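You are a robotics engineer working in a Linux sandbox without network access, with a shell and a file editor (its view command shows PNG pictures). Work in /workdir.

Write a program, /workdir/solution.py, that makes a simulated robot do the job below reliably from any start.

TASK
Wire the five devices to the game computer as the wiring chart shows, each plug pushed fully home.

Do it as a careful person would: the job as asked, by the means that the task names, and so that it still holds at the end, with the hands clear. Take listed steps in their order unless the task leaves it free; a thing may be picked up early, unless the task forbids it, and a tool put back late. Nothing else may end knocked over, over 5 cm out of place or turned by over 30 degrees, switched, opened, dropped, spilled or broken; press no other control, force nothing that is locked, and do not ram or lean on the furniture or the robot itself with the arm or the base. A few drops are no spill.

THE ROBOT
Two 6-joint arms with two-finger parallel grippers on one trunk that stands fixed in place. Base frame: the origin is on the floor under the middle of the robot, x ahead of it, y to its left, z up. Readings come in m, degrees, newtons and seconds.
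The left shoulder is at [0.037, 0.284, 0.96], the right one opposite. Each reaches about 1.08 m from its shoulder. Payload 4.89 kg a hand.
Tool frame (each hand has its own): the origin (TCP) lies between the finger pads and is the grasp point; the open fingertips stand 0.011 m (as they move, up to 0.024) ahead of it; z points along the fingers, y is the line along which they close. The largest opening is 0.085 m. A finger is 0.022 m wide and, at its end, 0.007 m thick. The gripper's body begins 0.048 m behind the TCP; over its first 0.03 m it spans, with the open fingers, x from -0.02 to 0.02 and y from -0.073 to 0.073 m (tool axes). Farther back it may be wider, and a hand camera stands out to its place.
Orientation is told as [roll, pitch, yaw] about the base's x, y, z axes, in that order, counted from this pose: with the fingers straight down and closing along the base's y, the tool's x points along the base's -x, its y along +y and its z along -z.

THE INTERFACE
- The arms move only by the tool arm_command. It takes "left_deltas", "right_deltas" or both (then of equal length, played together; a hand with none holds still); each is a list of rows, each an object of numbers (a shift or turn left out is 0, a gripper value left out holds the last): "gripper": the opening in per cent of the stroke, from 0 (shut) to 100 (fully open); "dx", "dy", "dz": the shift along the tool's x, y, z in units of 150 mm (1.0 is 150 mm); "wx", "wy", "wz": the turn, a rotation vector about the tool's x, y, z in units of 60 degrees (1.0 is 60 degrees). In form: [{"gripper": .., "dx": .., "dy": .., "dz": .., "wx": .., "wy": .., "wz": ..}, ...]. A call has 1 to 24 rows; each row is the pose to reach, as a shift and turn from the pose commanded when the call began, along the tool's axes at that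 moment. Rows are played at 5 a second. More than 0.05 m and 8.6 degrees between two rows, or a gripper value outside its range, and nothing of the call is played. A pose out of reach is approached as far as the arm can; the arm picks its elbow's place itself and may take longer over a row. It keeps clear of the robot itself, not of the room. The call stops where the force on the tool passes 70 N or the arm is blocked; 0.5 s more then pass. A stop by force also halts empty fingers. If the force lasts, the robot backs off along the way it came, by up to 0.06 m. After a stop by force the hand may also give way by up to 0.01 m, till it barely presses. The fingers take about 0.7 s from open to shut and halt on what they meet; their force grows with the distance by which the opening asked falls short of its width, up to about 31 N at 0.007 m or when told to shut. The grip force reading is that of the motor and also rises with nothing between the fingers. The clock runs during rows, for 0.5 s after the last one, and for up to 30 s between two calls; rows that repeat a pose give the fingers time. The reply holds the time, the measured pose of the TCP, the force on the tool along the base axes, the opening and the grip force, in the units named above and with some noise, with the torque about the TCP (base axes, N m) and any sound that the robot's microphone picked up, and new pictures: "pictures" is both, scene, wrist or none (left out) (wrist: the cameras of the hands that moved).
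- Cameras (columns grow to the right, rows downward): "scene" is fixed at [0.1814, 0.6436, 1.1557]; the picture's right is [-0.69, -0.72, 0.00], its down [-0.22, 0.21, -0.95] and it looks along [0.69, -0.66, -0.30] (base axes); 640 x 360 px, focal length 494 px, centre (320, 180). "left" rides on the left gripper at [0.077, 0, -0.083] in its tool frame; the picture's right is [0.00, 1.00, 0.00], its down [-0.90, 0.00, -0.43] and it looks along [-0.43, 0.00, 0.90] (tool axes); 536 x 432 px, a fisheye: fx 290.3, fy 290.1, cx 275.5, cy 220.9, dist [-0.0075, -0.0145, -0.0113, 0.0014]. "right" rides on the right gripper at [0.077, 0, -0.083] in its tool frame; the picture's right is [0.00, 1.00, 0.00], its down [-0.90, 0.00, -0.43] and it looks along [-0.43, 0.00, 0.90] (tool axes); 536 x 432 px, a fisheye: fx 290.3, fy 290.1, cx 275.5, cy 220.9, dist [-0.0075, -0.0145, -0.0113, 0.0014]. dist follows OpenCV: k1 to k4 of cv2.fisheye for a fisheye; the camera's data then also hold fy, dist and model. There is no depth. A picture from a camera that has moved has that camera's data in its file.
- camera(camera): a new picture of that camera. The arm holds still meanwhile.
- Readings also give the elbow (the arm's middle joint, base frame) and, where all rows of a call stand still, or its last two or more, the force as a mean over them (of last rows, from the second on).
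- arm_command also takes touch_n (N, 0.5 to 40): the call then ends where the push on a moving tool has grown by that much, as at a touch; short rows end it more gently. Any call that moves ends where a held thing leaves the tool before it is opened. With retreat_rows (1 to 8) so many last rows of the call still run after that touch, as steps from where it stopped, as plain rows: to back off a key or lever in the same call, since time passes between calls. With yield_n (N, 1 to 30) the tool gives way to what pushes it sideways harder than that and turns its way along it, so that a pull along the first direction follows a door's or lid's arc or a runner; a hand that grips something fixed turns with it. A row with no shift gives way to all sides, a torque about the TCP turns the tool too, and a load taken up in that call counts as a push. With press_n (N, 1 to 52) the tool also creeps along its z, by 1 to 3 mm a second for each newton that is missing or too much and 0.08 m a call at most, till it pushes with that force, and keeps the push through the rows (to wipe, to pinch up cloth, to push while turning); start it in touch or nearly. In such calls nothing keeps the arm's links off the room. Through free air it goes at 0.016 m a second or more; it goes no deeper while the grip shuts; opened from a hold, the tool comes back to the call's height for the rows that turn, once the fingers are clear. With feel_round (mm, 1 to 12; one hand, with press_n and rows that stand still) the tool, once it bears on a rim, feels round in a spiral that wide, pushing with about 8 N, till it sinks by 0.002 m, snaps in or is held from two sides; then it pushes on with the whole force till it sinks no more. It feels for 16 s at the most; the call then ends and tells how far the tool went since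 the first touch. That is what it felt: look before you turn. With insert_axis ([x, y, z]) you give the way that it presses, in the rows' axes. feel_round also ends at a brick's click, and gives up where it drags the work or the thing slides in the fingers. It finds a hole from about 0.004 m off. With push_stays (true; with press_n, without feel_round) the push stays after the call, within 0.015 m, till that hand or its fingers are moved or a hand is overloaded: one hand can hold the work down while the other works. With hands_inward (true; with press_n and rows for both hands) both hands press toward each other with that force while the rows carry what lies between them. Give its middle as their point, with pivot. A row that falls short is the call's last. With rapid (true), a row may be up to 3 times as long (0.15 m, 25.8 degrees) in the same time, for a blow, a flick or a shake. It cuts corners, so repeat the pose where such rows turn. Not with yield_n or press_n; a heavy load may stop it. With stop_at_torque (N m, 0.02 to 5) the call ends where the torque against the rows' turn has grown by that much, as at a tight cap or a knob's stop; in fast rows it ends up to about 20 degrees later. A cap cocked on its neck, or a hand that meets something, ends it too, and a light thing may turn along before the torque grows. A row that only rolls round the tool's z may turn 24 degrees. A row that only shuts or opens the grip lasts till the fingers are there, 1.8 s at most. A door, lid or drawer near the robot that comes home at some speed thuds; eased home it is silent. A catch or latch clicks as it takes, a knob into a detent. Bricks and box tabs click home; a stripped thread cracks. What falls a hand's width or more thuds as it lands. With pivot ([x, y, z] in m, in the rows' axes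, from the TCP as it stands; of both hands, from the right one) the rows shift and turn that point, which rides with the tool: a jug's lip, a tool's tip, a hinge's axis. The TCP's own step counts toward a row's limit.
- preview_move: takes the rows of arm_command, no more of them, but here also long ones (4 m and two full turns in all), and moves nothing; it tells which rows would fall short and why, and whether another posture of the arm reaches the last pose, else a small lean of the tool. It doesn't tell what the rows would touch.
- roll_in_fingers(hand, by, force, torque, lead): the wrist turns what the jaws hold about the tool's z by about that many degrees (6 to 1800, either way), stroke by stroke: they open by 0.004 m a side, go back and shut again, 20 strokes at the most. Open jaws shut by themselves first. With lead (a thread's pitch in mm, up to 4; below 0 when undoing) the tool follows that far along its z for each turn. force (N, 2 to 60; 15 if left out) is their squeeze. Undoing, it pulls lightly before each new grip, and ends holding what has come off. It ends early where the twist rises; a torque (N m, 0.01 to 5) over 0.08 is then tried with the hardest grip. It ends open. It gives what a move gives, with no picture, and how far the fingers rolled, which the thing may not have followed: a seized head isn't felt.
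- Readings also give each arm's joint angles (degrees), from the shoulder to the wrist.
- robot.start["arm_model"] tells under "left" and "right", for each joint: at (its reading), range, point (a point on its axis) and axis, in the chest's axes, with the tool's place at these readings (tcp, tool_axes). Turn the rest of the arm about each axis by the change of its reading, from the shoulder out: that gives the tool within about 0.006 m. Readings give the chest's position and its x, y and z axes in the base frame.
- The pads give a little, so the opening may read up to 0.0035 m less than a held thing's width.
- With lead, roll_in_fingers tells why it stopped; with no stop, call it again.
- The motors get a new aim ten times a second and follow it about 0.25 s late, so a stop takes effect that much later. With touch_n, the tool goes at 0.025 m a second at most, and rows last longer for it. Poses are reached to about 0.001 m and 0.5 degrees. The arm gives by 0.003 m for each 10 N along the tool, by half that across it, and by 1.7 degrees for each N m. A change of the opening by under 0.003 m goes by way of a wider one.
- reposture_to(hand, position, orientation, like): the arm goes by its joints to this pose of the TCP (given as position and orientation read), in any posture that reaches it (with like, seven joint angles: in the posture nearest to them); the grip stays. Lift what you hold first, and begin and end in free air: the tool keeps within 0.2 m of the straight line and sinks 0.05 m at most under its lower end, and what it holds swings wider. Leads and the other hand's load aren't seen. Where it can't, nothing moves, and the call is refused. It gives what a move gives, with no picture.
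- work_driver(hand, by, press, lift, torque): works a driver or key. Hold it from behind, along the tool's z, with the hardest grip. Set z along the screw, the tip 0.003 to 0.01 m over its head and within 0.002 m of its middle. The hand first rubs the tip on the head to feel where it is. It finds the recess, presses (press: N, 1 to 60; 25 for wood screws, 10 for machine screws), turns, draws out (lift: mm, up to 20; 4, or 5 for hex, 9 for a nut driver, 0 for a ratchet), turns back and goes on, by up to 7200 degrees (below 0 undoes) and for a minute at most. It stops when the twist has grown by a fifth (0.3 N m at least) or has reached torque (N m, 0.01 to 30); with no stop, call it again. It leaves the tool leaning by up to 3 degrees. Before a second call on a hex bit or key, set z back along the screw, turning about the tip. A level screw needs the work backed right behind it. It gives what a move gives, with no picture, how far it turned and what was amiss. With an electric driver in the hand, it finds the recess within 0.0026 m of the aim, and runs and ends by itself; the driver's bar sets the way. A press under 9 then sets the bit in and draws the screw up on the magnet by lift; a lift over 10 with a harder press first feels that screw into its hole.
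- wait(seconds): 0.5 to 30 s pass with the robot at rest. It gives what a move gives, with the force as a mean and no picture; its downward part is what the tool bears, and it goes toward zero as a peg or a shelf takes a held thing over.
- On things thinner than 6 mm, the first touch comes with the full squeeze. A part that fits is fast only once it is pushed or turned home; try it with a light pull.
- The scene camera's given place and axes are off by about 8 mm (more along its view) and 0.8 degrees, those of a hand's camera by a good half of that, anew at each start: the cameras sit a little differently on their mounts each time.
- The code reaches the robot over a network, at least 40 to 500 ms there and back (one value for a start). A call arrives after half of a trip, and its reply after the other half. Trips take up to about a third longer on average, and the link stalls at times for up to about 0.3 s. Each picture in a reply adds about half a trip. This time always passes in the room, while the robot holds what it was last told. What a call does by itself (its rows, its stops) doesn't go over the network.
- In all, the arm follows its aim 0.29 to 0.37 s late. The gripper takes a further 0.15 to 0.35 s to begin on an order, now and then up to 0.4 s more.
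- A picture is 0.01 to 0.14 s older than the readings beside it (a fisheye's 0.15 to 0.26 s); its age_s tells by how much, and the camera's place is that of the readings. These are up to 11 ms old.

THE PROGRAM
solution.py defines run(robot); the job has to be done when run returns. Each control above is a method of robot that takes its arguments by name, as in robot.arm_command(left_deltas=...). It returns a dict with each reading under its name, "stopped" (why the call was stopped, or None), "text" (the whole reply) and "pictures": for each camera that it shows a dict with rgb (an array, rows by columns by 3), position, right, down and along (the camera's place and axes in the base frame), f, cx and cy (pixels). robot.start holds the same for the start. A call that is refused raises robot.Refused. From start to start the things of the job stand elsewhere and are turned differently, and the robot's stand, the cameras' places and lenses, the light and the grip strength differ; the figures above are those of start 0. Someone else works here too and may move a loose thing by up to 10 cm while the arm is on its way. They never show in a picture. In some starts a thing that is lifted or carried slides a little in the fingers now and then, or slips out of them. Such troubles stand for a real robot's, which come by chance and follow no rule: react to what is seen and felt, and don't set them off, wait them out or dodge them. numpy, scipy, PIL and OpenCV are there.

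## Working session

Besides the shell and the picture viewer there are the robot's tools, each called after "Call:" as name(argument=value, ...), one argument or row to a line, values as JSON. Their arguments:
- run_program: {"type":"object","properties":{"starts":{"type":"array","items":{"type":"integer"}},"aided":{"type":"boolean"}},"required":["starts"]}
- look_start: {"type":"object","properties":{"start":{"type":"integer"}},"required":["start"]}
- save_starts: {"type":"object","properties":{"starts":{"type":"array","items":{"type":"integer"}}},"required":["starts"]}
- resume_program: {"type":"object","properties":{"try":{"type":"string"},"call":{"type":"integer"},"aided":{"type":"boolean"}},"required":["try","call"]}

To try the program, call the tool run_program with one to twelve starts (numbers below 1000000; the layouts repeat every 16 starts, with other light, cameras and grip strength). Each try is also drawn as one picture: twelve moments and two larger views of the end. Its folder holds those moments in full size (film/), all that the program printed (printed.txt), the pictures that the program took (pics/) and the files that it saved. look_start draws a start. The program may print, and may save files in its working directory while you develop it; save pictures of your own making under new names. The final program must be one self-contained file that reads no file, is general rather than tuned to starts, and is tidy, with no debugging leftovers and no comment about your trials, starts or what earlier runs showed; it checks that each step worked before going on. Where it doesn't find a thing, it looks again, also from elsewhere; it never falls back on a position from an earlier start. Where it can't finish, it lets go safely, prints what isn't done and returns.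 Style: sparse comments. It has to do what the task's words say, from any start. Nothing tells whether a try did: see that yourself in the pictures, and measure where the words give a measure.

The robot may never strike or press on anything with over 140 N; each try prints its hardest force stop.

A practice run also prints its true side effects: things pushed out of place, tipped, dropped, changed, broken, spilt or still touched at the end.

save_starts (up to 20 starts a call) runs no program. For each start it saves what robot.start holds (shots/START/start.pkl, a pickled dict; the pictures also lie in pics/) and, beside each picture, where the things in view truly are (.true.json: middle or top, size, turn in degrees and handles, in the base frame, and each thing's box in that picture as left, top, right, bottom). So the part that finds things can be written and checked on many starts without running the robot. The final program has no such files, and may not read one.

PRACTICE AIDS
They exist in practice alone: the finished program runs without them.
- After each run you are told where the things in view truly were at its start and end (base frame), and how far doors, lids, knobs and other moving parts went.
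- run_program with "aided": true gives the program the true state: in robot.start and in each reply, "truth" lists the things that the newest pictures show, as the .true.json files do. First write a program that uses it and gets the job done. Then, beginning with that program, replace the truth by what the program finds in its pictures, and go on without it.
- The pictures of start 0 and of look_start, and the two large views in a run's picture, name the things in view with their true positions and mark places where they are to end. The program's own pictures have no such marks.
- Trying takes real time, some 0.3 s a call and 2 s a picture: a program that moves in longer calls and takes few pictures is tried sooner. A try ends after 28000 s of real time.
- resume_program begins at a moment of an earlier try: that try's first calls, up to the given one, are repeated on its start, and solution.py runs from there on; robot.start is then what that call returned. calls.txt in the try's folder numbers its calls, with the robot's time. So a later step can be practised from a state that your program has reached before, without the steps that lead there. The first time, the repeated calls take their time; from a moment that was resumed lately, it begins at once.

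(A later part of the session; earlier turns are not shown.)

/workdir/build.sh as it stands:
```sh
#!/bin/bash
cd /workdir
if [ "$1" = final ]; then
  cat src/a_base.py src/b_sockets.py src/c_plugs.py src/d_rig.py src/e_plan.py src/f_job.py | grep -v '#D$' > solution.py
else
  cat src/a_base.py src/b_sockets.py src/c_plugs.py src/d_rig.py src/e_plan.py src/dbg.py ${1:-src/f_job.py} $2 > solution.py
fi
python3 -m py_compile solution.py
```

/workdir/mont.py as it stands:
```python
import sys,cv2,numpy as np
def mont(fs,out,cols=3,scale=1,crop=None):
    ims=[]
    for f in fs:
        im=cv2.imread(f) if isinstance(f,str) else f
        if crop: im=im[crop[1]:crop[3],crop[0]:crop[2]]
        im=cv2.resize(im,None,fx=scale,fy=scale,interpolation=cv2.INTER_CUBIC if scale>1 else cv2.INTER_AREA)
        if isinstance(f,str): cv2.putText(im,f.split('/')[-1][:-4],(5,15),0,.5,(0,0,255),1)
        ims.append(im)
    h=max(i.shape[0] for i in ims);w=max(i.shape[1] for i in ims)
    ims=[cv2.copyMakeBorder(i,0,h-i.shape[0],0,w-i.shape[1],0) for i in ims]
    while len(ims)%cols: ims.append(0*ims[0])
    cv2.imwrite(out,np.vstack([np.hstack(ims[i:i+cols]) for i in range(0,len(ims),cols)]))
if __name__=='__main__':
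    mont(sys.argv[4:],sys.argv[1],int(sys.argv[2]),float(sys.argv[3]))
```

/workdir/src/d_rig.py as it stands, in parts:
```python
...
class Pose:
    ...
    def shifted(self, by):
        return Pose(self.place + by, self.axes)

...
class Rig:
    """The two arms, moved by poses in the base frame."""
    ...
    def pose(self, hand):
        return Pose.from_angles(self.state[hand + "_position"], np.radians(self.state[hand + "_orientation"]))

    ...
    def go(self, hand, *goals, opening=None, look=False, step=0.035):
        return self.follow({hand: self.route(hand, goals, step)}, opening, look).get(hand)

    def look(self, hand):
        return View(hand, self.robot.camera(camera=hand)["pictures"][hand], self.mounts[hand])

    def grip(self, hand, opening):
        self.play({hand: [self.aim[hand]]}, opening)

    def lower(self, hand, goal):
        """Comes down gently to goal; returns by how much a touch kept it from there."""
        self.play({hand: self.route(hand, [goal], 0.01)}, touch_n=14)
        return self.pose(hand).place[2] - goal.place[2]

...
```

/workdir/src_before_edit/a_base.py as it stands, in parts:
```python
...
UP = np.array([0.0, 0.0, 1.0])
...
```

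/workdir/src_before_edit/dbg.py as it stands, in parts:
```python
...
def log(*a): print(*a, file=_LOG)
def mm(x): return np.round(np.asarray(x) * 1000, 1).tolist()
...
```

```bash
cd /workdir; grep -E "^(STEP|hover|clicked|MISHAP|put down|PUSH|inspect)|heard: pop" runs/015_start63/out.txt | sed 's/pitch [-0-9.]* //; s/\(grasp [0-9.]*\) \(\[[^]]*\]\) \[[^,]*,\([^]]*\)\].*/\1 \2 \3/' | cut -c1-150 | awk '/^STEP/{printf "\n%s | ", $0; next} {printf "%s | ", $0}' | cut -c1-330
```

```text
STEP blue None right cord | hover [30.9, -125.8, 7.4] 86.4 0.95  grasp 2.7 [40.4, -178.6, 26.7]  -28.0, 38.4 | put down 0.8 [110.3, -248.7, 27.4] [0.1, -28.0, 38.4] | 
STEP green None left cord | hover [27.8, 75.6, 5.8] -94.4 0.95  grasp 3.4 [46.8, 209.4, 26.3]  -15.0, -36.4 | put down 0.9 [147.0, 259.4, 27.0] [0.0, -15.0, -36.4] | 
STEP yellow ('yellow', 'computer') left  | hover [122.9, 9.4, 5.9] -78.6 0.98  grasp 0.0 [124.9, 18.9, 26.2]  -13.0, -78.6 | clicked True 12.2 | 
STEP red ('red', 'computer') left  | hover [188.8, 2.2, 6.6] -106.1 1.00  grasp 0.0 [186.1, 11.5, 26.2]  -13.0, -106.1 | clicked True 10.0 | 
STEP green ('green', 'computer') left  | hover [65.1, 144.0, 5.6] -56.7 1.00  grasp 0.0 [70.4, 152.1, 26.2]  -13.0, -56.7 | clicked True 17.1 | 
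STEP purple ('purple', 'computer') right  | hover [78.3, -107.8, 7.4] 73.1 1.00  grasp 0.0 [81.1, -117.1, 26.2]  -13.0, 73.1 | clicked True 7.6 | 
STEP blue None right  | hover [51.0, -464.9, 7.3] -78.6 1.00  grasp 0.0 [52.9, -455.4, 26.2]  -13.0, -78.6 | put down 2.3 [82.5, -595.5, 27.3] [0.0, -13.0, -78.6] | 
STEP blue None right cord | hover [46.6, -186.6, 7.1] 69.5 0.87  grasp 4.4 [54.3, -218.4, 26.3]  -15.0, 37.7 | MISHAP a finger came down on something | 
STEP blue None right cord | hover [47.0, -186.1, 6.9] 67.2 0.93  grasp 3.2 [86.5, -423.9, 24.8]  -3.0, -69.5 | put down 3.9 [166.1, -554.1, 25.6] [-0.1, -3.0, -69.5] |    call 280.8 right 11 err [-0.7, 0.6, 0.1] [-0.1, 0.2, 0.0] F [-0.4, 0.1, 0.3] w 3.2 {}  ['heard: pop'] | inspect {'pc': inf, 'gc': -1.5, 'rc': -0.5, 'yc': 0.5} 
STEP purple None right cord | hover [25.9, -101.7, 6.0] 123.8 0.94  grasp 2.0 [76.1, -213.9, 24.8]  -3.0, 42.8 | put down 0.5 [135.6, -244.3, 25.6] [-0.0, -3.1, 42.9] | 
STEP purple None right cord | hover [65.1, -130.2, 5.9] 108.8 0.94  grasp 1.2 [72.0, -201.5, 24.8]  -3.0, 55.2 | put down 0.3 [92.0, -231.7, 25.5] [0.0, -3.0, 55.2] | 
STEP purple None right cord | hover [66.4, -131.2, 6.1] 115.2 0.75  grasp 1.4 [76.2, -214.0, 24.8]  -3.0, 38.7 | put down 0.3 [96.2, -244.0, 25.6] [-0.0, -3.1, 38.7] | 
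STEP purple None right cord | hover [52.7, -139.3, 5.9] 106.5 0.93  grasp 1.3 [74.6, -218.5, 24.8]  -3.0, 32.9 | put down 0.3 [94.7, -248.6, 25.5] [0.0, -3.0, 33.0] | 
STEP purple None right cord | hover [42.9, -153.4, 5.9] 97.4 0.94  grasp 1.4 [78.3, -227.9, 24.8]  -3.0, 27.9 | put down 0.3 [108.1, -257.9, 25.5] [-0.0, -3.0, 27.9] | 
STEP purple None right cord | hover [45.5, -146.2, 5.9] 102.8 0.94  grasp 1.4 [77.5, -226.0, 24.8]  -3.0, 24.8 | put down 0.3 [107.5, -256.0, 25.5] [0.0, -3.0, 24.8] | 
STEP purple None right cord | hover [46.6, -156.8, 5.9] 96.3 0.92  grasp 1.3 [76.1, -226.6, 24.8]  -3.0, 35.1 | put down 0.3 [96.2, -256.8, 25.6] [-0.0, -3.0, 35.1] | 
STEP blue ('blue', 'computer') right  | hover [97.8, -351.0, 7.1] 40.7 0.70  grasp 2.1 [103.9, -352.8, 26.6]  -19.0, 16.7 | MISHAP the plug lay on its side | 
STEP blue ('blue', 'computer') right  | hover [116.2, -335.1, 7.1] 56.4 0.38  grasp 4.7 [118.5, -348.6, 26.2]  -13.0, 80.4 | clicked False 10.1 | inspect {'gc': -0.5, 'rc': -1.0, 'bc': inf, 'yc': 3.5} | inspect {'gc': -0.5, 'rc': -1.5, 'bc': inf, 'yc': 0.5} | PUSH HOME ('yellow', 'computer') 0.5 | PUSH HOME ('red', 'computer') -
STEP blue ('blue', 'computer') right  | hover [34.0, -67.2, 7.9] 42.6 1.00  grasp 3.7 [45.2, -77.5, 26.7]  -25.0, 42.6 | clicked True 13.1 | 
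STEP purple None right cord | hover [17.0, -114.1, 6.3] 105.0 0.94  grasp 1.9 [68.8, -197.6, 24.8]  -3.0, 0.0 | put down 0.9 [108.7, -307.7, 25.6] [-0.0, -3.0, 0.0] | 
STEP purple None right cord | hover [41.4, -232.7, 5.9] 94.9 0.91  grasp 1.1 [65.7, -293.0, 24.8]  -3.0, 41.2 | put down 0.3 [95.7, -313.4, 25.6] [0.0, -3.0, 41.2] | 
STEP purple ('purple', 'computer') right  | hover [60.7, -256.4, 6.6] 80.7 1.00  grasp 1.5 [66.0, -264.5, 26.2]  -13.0, 56.7 | clicked True 8.9 | 
STEP yellow ('yellow', 'device') left  | hover [189.5, 292.1, 5.5] 101.6 1.00  grasp 0.0 [187.5, 282.7, 26.2]  -13.0, 101.6 | clicked True 13.2 | 
STEP red ('red', 'device') left  | hover [87.4, 360.5, 5.8] 75.8 1.00  grasp 0.5 [89.8, 351.1, 26.2]  -13.0, 75.8 | clicked True 11.7 | 
STEP green ('green', 'device') left  | hover [51.4, 367.2, 6.2] 68.5 1.00  grasp 1.2 [59.7, 354.5, 26.7]  -25.0, 56.5 | clicked True 16.3 | 
STEP blue ('blue', 'device') right  | hover [129.2, -406.2, 7.7] -85.1 1.00  grasp 0.0 [130.0, -396.6, 26.2]  -13.0, -85.1 | clicked True 14.6 | 
STEP purple ('purple', 'device') right  | hover [200.3, -280.7, 6.2] -89.0 1.00  grasp 0.0 [200.5, -271.0, 26.2]  -13.0, -89.0 | clicked True 9.4 | inspect {'yd': -1.5, 'pd': -0.5, 'gd': 0.0, 'rc': -1.0, 'pc': -1.0, 'bc': -1.0, 'yc': 1.0, 'rd': 0.5, 'gc': 1.0, 'bd': -1.5} | PUSH HOME ('blue', 'computer') -1.0 | PUSH HOME ('yello
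```

View /workdir/runs/015_start63/film.png

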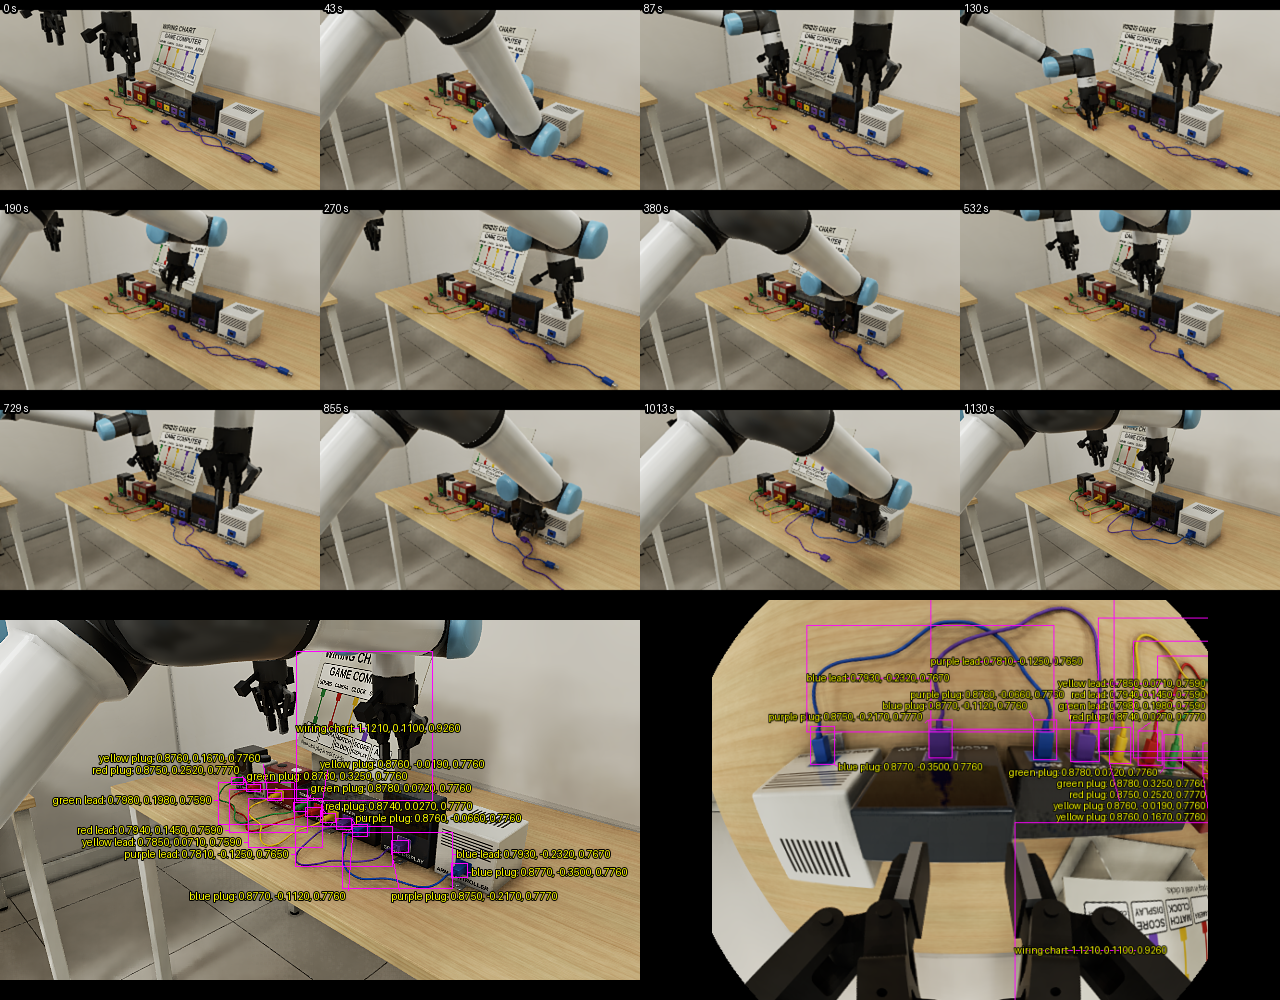

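```bash
cd /workdir; awk '/^STEP purple None/{n++} n==3' runs/015_start63/out.txt | grep -vE "^(loose|  option)" | cut -c1-170 | head -18; grep -E " (40[0-9]|41[0-9]|42[0-9]|39[0-9])\.[0-9] s" runs/015_start63/calls.txt
```

```text
STEP purple None right cord
   call 442.2 right 11 err [0.2, -0.3, -0.3] [0.1, -0.2, 0.1] F [0.4, -0.9, 0.4] w 29.9 {}  
   call 442.2 left 11 err [-1.1, -0.1, 0.8] [-0.1, -0.4, -0.2] F [0.1, 0.7, -0.1] w 30.2 {}  
   call 444.3 right 6 err [0.3, 0.0, 0.5] [0.1, -0.2, 0.1] F [0.0, -0.9, -0.8] w 29.9 {}  
hover [66.4, -131.2, 6.1] 115.2 pitch -0.1 0.75  grasp 1.4 [76.2, -214.0, 24.8] [0.0, -3.0, 38.7] 20.0 False
   call 446.4 right 4 err [-0.1, 0.3, 0.4] [0.1, -0.2, 0.0] F [-0.4, 0.0, 0.3] w 19.9 {}  
   call 448.1 right 3 err [-0.0, 0.2, 0.2] [0.1, -0.2, 0.0] F [-0.2, 0.5, 1.1] w 19.9 {'touch_n': 14}  
   call 450.2 right 1 err [-0.1, 0.2, 0.1] [0.0, -0.0, 0.0] F [-0.2, 0.1, 2.4] w 2.3 {}  
put down 0.3 [96.2, -244.0, 25.6] [-0.0, -3.1, 38.7]
   call 452.2 right 5 err [0.3, -0.2, -0.1] [-0.2, 0.1, -0.0] F [-0.1, 0.3, -0.2] w 2.3 {}  
   call 453.9 right 2 err [0.0, -0.7, 0.6] [-0.2, 0.1, -0.0] F [-0.6, -0.5, 0.6] w 2.3 {'touch_n': 14}  
   call 455.3 right 1 err [0.0, -0.5, 0.5] [-0.2, 0.1, -0.0] F [-0.1, -0.2, 0.7] w 12.4 {}  
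   call 457.2 right 5 err [0.1, 0.5, -0.7] [0.1, -0.1, 0.1] F [0.6, 0.1, 0.6] w 12.4 {}  
   call 459.7 right 8 err [-0.5, 0.9, -0.6] [0.1, -0.1, 0.1] F [-0.2, 0.1, 0.4] w 12.4 {}  
   call 463.5 left 13 err [1.2, 1.1, 0.1] [0.1, 0.2, 0.0] F [-0.1, 0.2, -0.2] w 34.7 {}  
   call 463.5 right 13 err [0.3, -0.2, 0.5] [0.1, 0.2, -0.1] F [0.0, -0.1, 0.2] w 35.0 {}  
   call 467.1 left 10 err [1.0, 0.5, -0.2] [0.1, 0.2, 0.0] F [0.2, -0.1, 0.5] w 34.7 {}  
   call 467.1 right 10 err [-0.9, 0.2, 0.0] [-0.1, 0.0, -0.1] F [0.1, -0.3, -0.1] w 35.0 {}  
147 394.0 s arm_command
148 397.8 s arm_command
149 402.2 s arm_command
150 407.1 s arm_command
151 409.1 s arm_command
152 411.5 s arm_command
153 413.2 s arm_command
154 415.1 s arm_command
155 417.0 s arm_command
156 418.7 s arm_command
157 420.1 s arm_command
158 422.1 s arm_command
159 424.5 s arm_command
160 428.6 s arm_command
```

```bash
cd /workdir; grep -E " 45[0-9]\.[0-9] s" runs/015_start63/calls.txt; cat > src/x3.py <<'EOF'


def run(robot):
    rig = Rig(robot)
    def shot():
        rig.look('right'); robot.camera(camera='scene'); log('F', rig.state['right_force'], mm(rig.pose('right').place))
    here = rig.pose('right'); shot()
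    up = here.shifted(UP * 0.03); d = np.array([-0.02, -0.03, 0])
    rig.go('right', up, up.shifted(d), up.shifted(d - UP * 0.01), step=0.02)
    rig.lower('right', here.shifted(d + UP * 0.001)); shot()
    rig.grip('right', 0.0124); robot.wait(seconds=0.5); shot()
    rig.go('right', up.shifted(d), step=0.02); shot()
    rig.go('right', up, step=0.02); shot()
    rig.go('right', up.shifted(UP * 0.05), step=0.02); shot()
EOF
./build.sh src/f_job.py src/x3.py
```

```text
167 450.2 s arm_command
168 452.2 s arm_command
169 453.9 s arm_command
170 455.3 s arm_command
171 457.2 s arm_command
172 459.7 s arm_command
```

Call:
resume_program(
  try="015_start63",
  call=167,
)

```text
start 63: the program ran to its end; ended at 464 s after 19 calls; force stops 0; side effects: none; picture: runs/016_start63/film.png
truly, at the start (base frame, m): green lead middle [0.862, 0.243, 0.743]; green plug middle [0.861, 0.056, 0.746], turned 175.0 degrees; green plug middle [0.894, 0.43, 0.746], turned -5.0 degrees; red lead middle [0.756, 0.161, 0.744]; red plug middle [0.701, -0.017, 0.745], turned 160.0 degrees; red plug middle [0.804, 0.34, 0.745], turned -14.0 degrees; yellow lead middle [0.721, 0.166, 0.743]; yellow plug middle [0.765, -0.009, 0.746], turned -168.0 degrees; yellow plug middle [0.688, 0.346, 0.746], turned 8.0 degrees; purple lead middle [0.83, -0.259, 0.744]; purple plug middle [0.826, -0.075, 0.746], turned 1.0 degrees; purple plug middle [0.829, -0.444, 0.746], turned 177.0 degrees; blue lead middle [0.848, -0.331, 0.744]; blue plug middle [0.858, -0.145, 0.748], turned -5.0 degrees; blue plug middle [0.835, -0.517, 0.747], turned 176.0 degrees
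truly, at the end (base frame, m): green lead middle [0.8, 0.199, 0.751]; green plug middle [0.878, 0.072, 0.776], turned -90.0 degrees; green plug middle [0.853, 0.37, 0.746], turned -22.0 degrees; red lead middle [0.791, 0.158, 0.752]; red plug middle [0.875, 0.026, 0.777], turned -90.0 degrees; red plug middle [0.803, 0.34, 0.745], turned -14.0 degrees; yellow lead middle [0.754, 0.094, 0.75]; yellow plug middle [0.876, -0.019, 0.776], turned -93.0 degrees; yellow plug middle [0.701, 0.271, 0.747], turned 12.0 degrees; purple lead middle [0.779, -0.323, 0.745]; purple plug middle [0.835, -0.159, 0.746], turned -163.0 degrees; purple plug middle [0.744, -0.504, 0.758], turned -21.0 degrees; blue lead middle [0.748, -0.553, 0.74]; blue plug middle [0.792, -0.37, 0.748], turned 134.0 degrees; blue plug middle [0.747, -0.694, 0.659], turned 106.0 degrees
```

```bash
cd /workdir/runs/016_start63; grep -E "^F" out.txt; ls pics | grep png | tr '\n' ' '; cd pics; python3 ../../../mont.py ../../../v/b.png 3 0.85 $(ls *_right.png | tail -6); python3 - <<'EOF'
import cv2,glob,numpy as np
fs=sorted(glob.glob('*_scene.png'))[-6:]
ims=[cv2.resize(cv2.imread(f)[150:360,230:560],None,fx=1.4,fy=1.4,interpolation=cv2.INTER_CUBIC) for f in fs]
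cv2.imwrite('/workdir/v/c.png',np.vstack([np.hstack(ims[:3]),np.hstack(ims[3:])]))
EOF
```

```text
F [-0.7, 1.1, 2.3] [812.0, -233.7, 764.8]
F [0.2, -0.6, 1.3] [791.5, -264.7, 766.2]
F [-0.5, -0.4, -0.3] [791.6, -264.3, 765.5]
F [0.7, -0.7, -0.8] [792.0, -263.8, 794.0]
F [-0.4, -0.6, -0.2] [812.7, -233.4, 794.1]
F [0.1, 0.0, -0.4] [812.4, -233.7, 844.2]
208_right.png 209_scene.png 212_right.png 213_scene.png 216_right.png 217_scene.png 219_right.png 220_scene.png 222_right.png 223_scene.png 225_right.png 226_scene.png 
```

View /workdir/v/b.png

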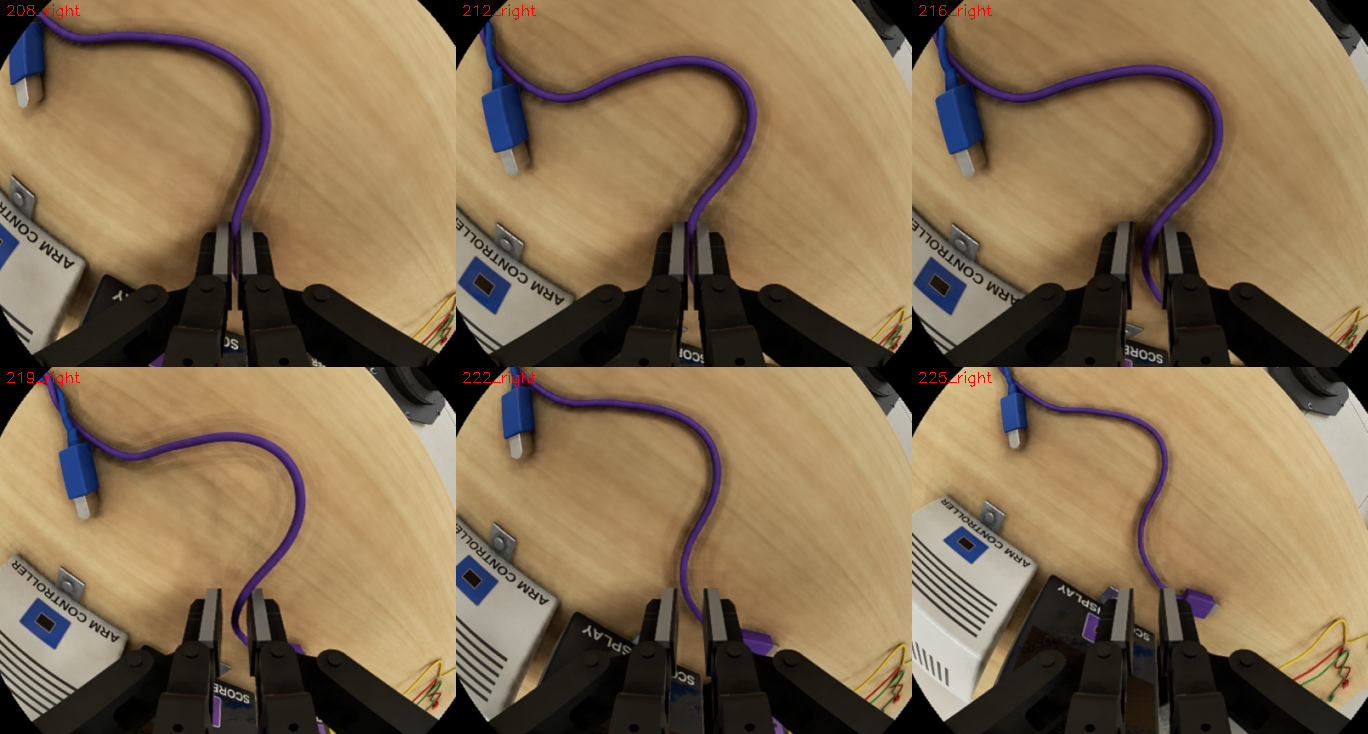

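View /workdir/v/c.png

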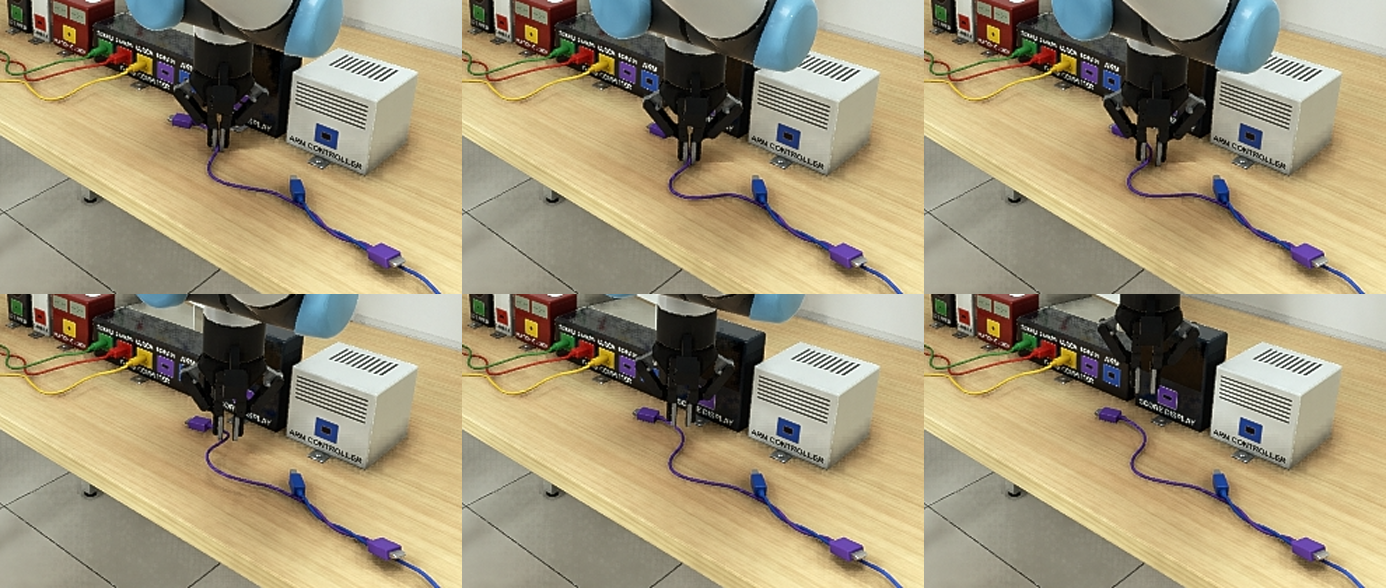

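```bash
cd /workdir && cat build.sh && wc -l src/*.py && cat src/a_base.py src/b_sockets.py
```

```text
#!/bin/bash
cd /workdir
if [ "$1" = final ]; then
  cat src/a_base.py src/b_sockets.py src/c_plugs.py src/d_rig.py src/e_plan.py src/f_job.py | grep -v '#D$' > solution.py
else
  cat src/a_base.py src/b_sockets.py src/c_plugs.py src/d_rig.py src/e_plan.py src/dbg.py ${1:-src/f_job.py} $2 > solution.py
fi
python3 -m py_compile solution.py
  154 src/a_base.py
  154 src/b_sockets.py
  253 src/c_plugs.py
  130 src/d_rig.py
   20 src/dbg.py
  369 src/e_plan.py
  413 src/f_job.py
   61 src/x1.py
   24 src/x2.py
   14 src/x3.py
   29 src/x4.py
 1621 total
"""Wires five devices to the game computer, colour to colour as the chart shows."""
import functools
import itertools
from dataclasses import dataclass, replace

import cv2
import numpy as np
from scipy.optimize import least_squares
from scipy.sparse.csgraph import dijkstra
from scipy.spatial import cKDTree
from scipy.spatial.transform import Rotation

MM = 0.001
UP = np.array([0.0, 0.0, 1.0])
FINGERS_DOWN = np.diag([-1.0, 1.0, -1.0])
HANDS = ("left", "right")
SIDES = {"left": 1, "right": -1}
WOOD = np.array([200.0, 165.0, 115.0])


@dataclass(frozen=True)
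class Kind:
    """A lead's colour (with the table top at WOOD) and its sizes in mm."""
    rgb: tuple
    round: bool
    width: float
    height: float
    body: float
    bevel: float
    tip: float
    hole: tuple


KINDS = {
    "green": Kind((62, 128, 59), True, 11.9, 11.9, 28.1, 1.2, 14.0, (5.7, 5.7)),
    "red": Kind((165, 35, 26), False, 16.7, 10.9, 27.8, 1.4, 9.0, (14.5, 7.0)),
    "yellow": Kind((198, 157, 35), True, 12.9, 12.9, 28.2, 1.2, 10.0, (7.7, 7.7)),
    "purple": Kind((97, 57, 138), False, 20.8, 11.9, 27.8, 1.5, 9.0, (16.5, 6.8)),
    "blue": Kind((35, 70, 140), False, 15.8, 13.9, 27.8, 1.5, 13.0, (14.5, 10.7)),
}
COLOURS = tuple(KINDS)
BARE, OTHER = len(COLOURS), len(COLOURS) + 1
GREY = np.array([190.0, 178.0, 165.0])
SHADES = [(kind.rgb, index) for index, kind in enumerate(KINDS.values())] + [
    ((100, 145, 85), COLOURS.index("green")), ((178, 80, 57), COLOURS.index("red")),
    ((210, 172, 55), COLOURS.index("yellow")), ((125, 85, 135), COLOURS.index("purple")),
    ((75, 95, 135), COLOURS.index("blue")),
    (WOOD, BARE), ((130, 95, 55), BARE), ((170, 120, 80), BARE), ((205, 180, 140), BARE),
    (GREY, OTHER), ((180, 178, 185), OTHER)]


def unit(v):
    return v / np.maximum(np.linalg.norm(v, axis=-1, keepdims=True), 1e-12)


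def turn(rotvec):
    return Rotation.from_rotvec(rotvec).as_matrix()


def rotvec(matrix):
    return Rotation.from_matrix(matrix).as_rotvec()


def heading(yaw):
    return np.array([np.cos(yaw), np.sin(yaw), 0.0])


def wrap(angle):
    return (angle + np.pi) % (2 * np.pi) - np.pi


def leaning(yaw, lean):
    """Tool axes with the fingers leant from straight down toward the heading yaw."""
    return turn(UP * yaw) @ turn([0.0, -lean, 0.0]) @ FINGERS_DOWN


def classify(rgb, palest=18):
    """Each pixel's index in COLOURS, or BARE for the table top, or OTHER."""
    nearest = np.argmax((rgb + 2.0) @ unit(np.array([s for s, _ in SHADES], np.float32)).T, axis=-1)
    labels = np.array([label for _, label in SHADES], np.uint8)[nearest]
    labels[np.ptp(rgb, axis=-1) < palest] = OTHER
    return labels


class View:
    """A hand camera's picture, with that camera's shared mount correction."""

    def __init__(self, hand, picture, mount):
        self.hand, self.mount = hand, mount
        self.told_origin = np.array(picture["position"], float)
        u, _, vt = np.linalg.svd(np.array([picture[k] for k in ("right", "down", "along")]).T)
        self.told_axes = u @ vt
        self.focal = np.array([picture["f"], picture.get("fy", picture["f"])])
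        self.centre = np.array([picture["cx"], picture["cy"]])
        self.lens = np.array(picture["dist"], float)
        raw = np.asarray(picture["rgb"], np.float32)
        self.rgb = (raw * (WOOD / self.wood_colour(raw))).astype(np.float32)
        self.size = np.array(raw.shape[1::-1])
        self.labels = classify(cv2.GaussianBlur(self.rgb, (0, 0), 0.6))

    @staticmethod
    def wood_colour(raw):
        pixels = raw[:260:3, 40:-40:3].reshape(-1, 3) + 1.0
        warm, pale = pixels[:, 0] / pixels[:, 1], pixels[:, 2] / pixels[:, 1]
        wood = pixels[(warm > 1.0) & (warm < 1.45) & (pale > 0.5) & (pale < 0.88) & (pixels[:, 1] > 50)]
        return np.median(wood, axis=0) if len(wood) > 200 else WOOD

    def frame(self, mount=None):
        mount = self.mount if mount is None else mount
        return self.told_origin + self.told_axes @ mount[:3], self.told_axes @ turn(mount[3:])

    def bend(self, angle):
        return angle * np.polyval(np.r_[self.lens[::-1], 1.0], angle ** 2)

    def project(self, points, mount=None):
        origin, axes = self.frame(mount)
        q = (points - origin) @ axes
        angle = np.minimum(np.arctan2(np.linalg.norm(q[..., :2], axis=-1), q[..., 2]), 1.4)
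        return unit(q[..., :2]) * self.bend(angle)[..., None] * self.focal + self.centre

    def rays(self, pixels):
        q = (pixels - self.centre) / self.focal
        angles = np.linspace(0.0, 1.4, 400)
        angle = np.interp(np.linalg.norm(q, axis=-1), self.bend(angles), angles)[..., None]
        return np.concatenate([unit(q) * np.sin(angle), np.cos(angle)], axis=-1) @ self.frame()[1].T

    def onto_plane(self, pixels, point, normal):
        origin, rays = self.frame()[0], self.rays(np.asarray(pixels, float))
        return origin + rays * (((point - origin) @ normal) / (rays @ normal))[..., None]

    def shows(self, pixels, margin=4):
        inside = np.all((pixels >= margin) & (pixels < self.size - margin), axis=-1)
        return inside & (np.linalg.norm(pixels - self.centre, axis=-1) < self.focal[0] - margin)

    def sample(self, pixels, image=None, mode=cv2.INTER_LINEAR):
        pixels = np.asarray(pixels, np.float32)
        return cv2.remap(self.rgb if image is None else image, pixels[..., 0], pixels[..., 1], mode,
                         borderMode=cv2.BORDER_REPLICATE)

    def labels_at(self, points):
        """The label seen at each point; -1 outside the picture."""
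        pixels = self.project(points)
        at = np.clip(np.round(pixels).astype(int), 0, self.size - 1)
        return np.where(self.shows(pixels), self.labels[at[..., 1], at[..., 0]].astype(int), -1)

    def mask(self, colour):
        return (self.labels == COLOURS.index(colour)).astype(np.uint8)

    def foreign(self, colour):
        """The pixels of the other leads' colours."""
        mask = ((self.labels < BARE) & (self.labels != COLOURS.index(colour))).astype(np.uint8)
        return cv2.morphologyEx(mask, cv2.MORPH_OPEN, np.ones((2, 2), np.uint8))


PLATE = np.array([33.0, 28.0]) * MM
PATCH_STEP = 0.25 * MM


def face_patch(view, centre, yaw, half):
    """The picture laid onto the upright face through centre; rows run up, columns to the left."""
    n = np.round(np.asarray(half) / PATCH_STEP).astype(int)
    ups, lefts = np.mgrid[-n[1]:n[1] + 1, -n[0]:n[0] + 1] * PATCH_STEP
    pixels = view.project(centre + lefts[..., None] * heading(yaw + np.pi / 2) + ups[..., None] * UP)
    return view.sample(pixels, mode=cv2.INTER_CUBIC), view.shows(pixels).all()


def tint(rgb, colour):
    """How much of a colour the pixels hold: greys give 0."""
    grey = unit(GREY)
    own = np.array(KINDS[colour].rgb, float)
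    way = own - grey * (own @ grey)
    return (rgb @ (way / (way @ own))).astype(np.float32)


def find_hole(view, colour, centre, yaw, reach):
    """The pixel of the socket's hole within reach of centre, or None."""
    kind = KINDS[colour]
    half = np.array(kind.hole) * MM / 2
    n = np.round((half + 5 * MM) / PATCH_STEP).astype(int)
    ups, lefts = np.mgrid[-n[1]:n[1] + 1, -n[0]:n[0] + 1] * PATCH_STEP
    outside = np.hypot(ups, lefts) - half[0] if kind.round else np.maximum(abs(lefts) - half[0], abs(ups) - half[1])
    pixel_size = np.linalg.norm(centre - view.frame()[0]) / view.focal[0]
    template = np.clip(outside / PATCH_STEP + 0.5, 0, 1).astype(np.float32)
    template = cv2.GaussianBlur(template, (0, 0), pixel_size / PATCH_STEP)
    patch, whole = face_patch(view, centre, yaw, n * PATCH_STEP + reach)
    if not whole:
        return None
    patch = tint(patch, colour)
    match = cv2.matchTemplate(patch, template, cv2.TM_CCOEFF_NORMED)
    i, j = np.unravel_index(np.argmax(match), match.shape)
    if match[i, j] < 0.88 or not (0 < i < match.shape[0] - 1 and 0 < j < match.shape[1] - 1):
        return None
    if np.median(patch[i:i + template.shape[0], j:j + template.shape[1]][template > 0.8]) < 0.3:
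        return None
    up = (i + peak_offset(*match[i - 1:i + 2, j]) - match.shape[0] // 2) * PATCH_STEP
    left = (j + peak_offset(*match[i, j - 1:j + 2]) - match.shape[1] // 2) * PATCH_STEP
    return view.project(centre + left * heading(yaw + np.pi / 2) + up * UP)


def peak_offset(before, peak, after):
    return 0.5 * (before - after) / min(before - 2 * peak + after, -1e-9)


def plate_candidates(view):
    """(colour, pixel, rough height) of each socket plate in a picture, going by its apparent size."""
    found = []
    origin = view.frame()[0]
    for colour in COLOURS:
        count, parts, stats, middles = cv2.connectedComponentsWithStats(view.mask(colour), connectivity=4)
        for k in range(1, count):
            ray = view.rays(middles[k])
            if stats[k, cv2.CC_STAT_AREA] < 40 or ray[0] < 0.3 or ray[2] > -0.3:
                continue
            flat = view.onto_plane(np.argwhere(parts == k)[:, ::-1], origin + ray, heading(0.0))
            (_, _), sides, _ = cv2.minAreaRect(flat[:, 1:].astype(np.float32))
            scale = PLATE / np.maximum(sorted(sides, reverse=True), 1e-6)
            if scale.max() < 0.6 and scale.max() < 1.5 * scale.min():
                pixel = find_hole(view, colour, origin + ray * scale.mean(), 0.0, 3 * MM)
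                if pixel is not None:
                    found.append((colour, pixel, origin[2] + ray[2] * scale.mean()))
    return found


def common_height(plates):
    """The height at which the sightings (view, colour, pixel, rough height) of each plate meet."""
    colours = np.array([plate[1] for plate in plates])
    alike = colours[:, None] == colours

    def agreement(height):
        places = np.array([view.onto_plane(pixel, UP * height, UP) for view, _, pixel, _ in plates])
        return np.sum(alike * np.exp(-(np.linalg.norm(places[:, None] - places, axis=-1) / 0.012) ** 2))

    return max(np.median([plate[3] for plate in plates]) + np.arange(-0.06, 0.06, 0.003), key=agreement)


class Sockets:
    """The ten sockets, adjusted together with the hand cameras' mounts from all sightings."""

    def __init__(self, mounts):
        self.mounts = mounts
        self.places = {}
        self.sightings = []
        self.yaw = 0.0

    def identify(self, views):
        """Tells the computer's tight group of five plates from the devices' plates."""
        groups = {colour: [] for colour in COLOURS}
        plates = [(view, *plate) for view in views for plate in plate_candidates(view)]
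        if not plates:
            return False
        height = common_height(plates)
        placed = [(view, colour, pixel, view.onto_plane(pixel, UP * height, UP)) for view, colour, pixel, _ in plates]
        face = np.median([place[0] for *_, place in placed])
        for view, colour, pixel, place in placed:
            if abs(place[0] - face) < 0.04:
                group = next((g for g in groups[colour] if np.linalg.norm(g[0][0] - place) < 0.04), None)
                if group is None:
                    groups[colour].append(group := [])
                group.append((place, view, pixel))
        if any(len(g) < 2 for g in groups.values()):
            return False
        pairs = [sorted(groups[colour], key=len)[-2:] for colour in COLOURS]
        middles = [[np.median([s[0] for s in group], axis=0) for group in pair] for pair in pairs]
        choice = min(itertools.product((0, 1), repeat=len(COLOURS)),
                     key=lambda c: np.var([m[k] for m, k in zip(middles, c)], axis=0).sum())
        for colour, pair, middle, k in zip(COLOURS, pairs, middles, choice):
            for end, index in (("computer", k), ("device", 1 - k)):
                self.places[colour, end] = middle[index]
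                self.sightings += [(view, (colour, end), pixel) for _, view, pixel in pair[index]]
        self.adjust()
        return True

    def note(self, view, reach=4 * MM):
        """Adds the holes that a picture shows."""
        known = {name for seen, name, _ in self.sightings if seen is view}
        for name in self.places:
            offset = self.places[name] - view.frame()[0]
            if name not in known and np.linalg.norm(offset) < 0.4 and unit(offset) @ heading(self.yaw) > 0.45:
                pixel = find_hole(view, name[0], self.places[name], self.yaw, reach)
                if pixel is not None:
                    self.sightings.append((view, name, pixel))

    def adjust(self):
        names = list(self.places)
        by_view = {}
        for view, name, pixel in self.sightings:
            by_view.setdefault(view, []).append((names.index(name), *pixel))
        by_view = {view: np.array(rows) for view, rows in by_view.items()}
        scale = np.tile([4 * MM] * 3 + [np.radians(0.5)] * 3, 2)

        def misfit(x):
            mounts = dict(zip(HANDS, x[:12].reshape(2, 6)))
            places = x[12:].reshape(-1, 3)
            errors = [(view.project(places[rows[:, 0].astype(int)], mounts[view.hand]) - rows[:, 1:]).ravel() / 0.4
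                      for view, rows in by_view.items()]
            off_line = places[:, 0] - np.polyval(np.polyfit(places[:, 1], places[:, 0], 1), places[:, 1])
            in_row = np.r_[off_line, places[:, 2] - places[:, 2].mean()] / (0.5 * MM)
            return np.concatenate(errors + [x[:12] / scale, in_row])

        start = np.concatenate([self.mounts[h] for h in HANDS] + [self.places[n] for n in names])
        x = least_squares(misfit, start, loss="soft_l1", x_scale=MM, max_nfev=25).x
        for hand, mount in zip(HANDS, x[:12].reshape(2, 6)):
            self.mounts[hand][:] = mount
        places = x[12:].reshape(-1, 3)
        self.places = dict(zip(names, places))
        self.yaw = -np.arctan(np.polyfit(places[:, 1], places[:, 0], 1)[0])
```

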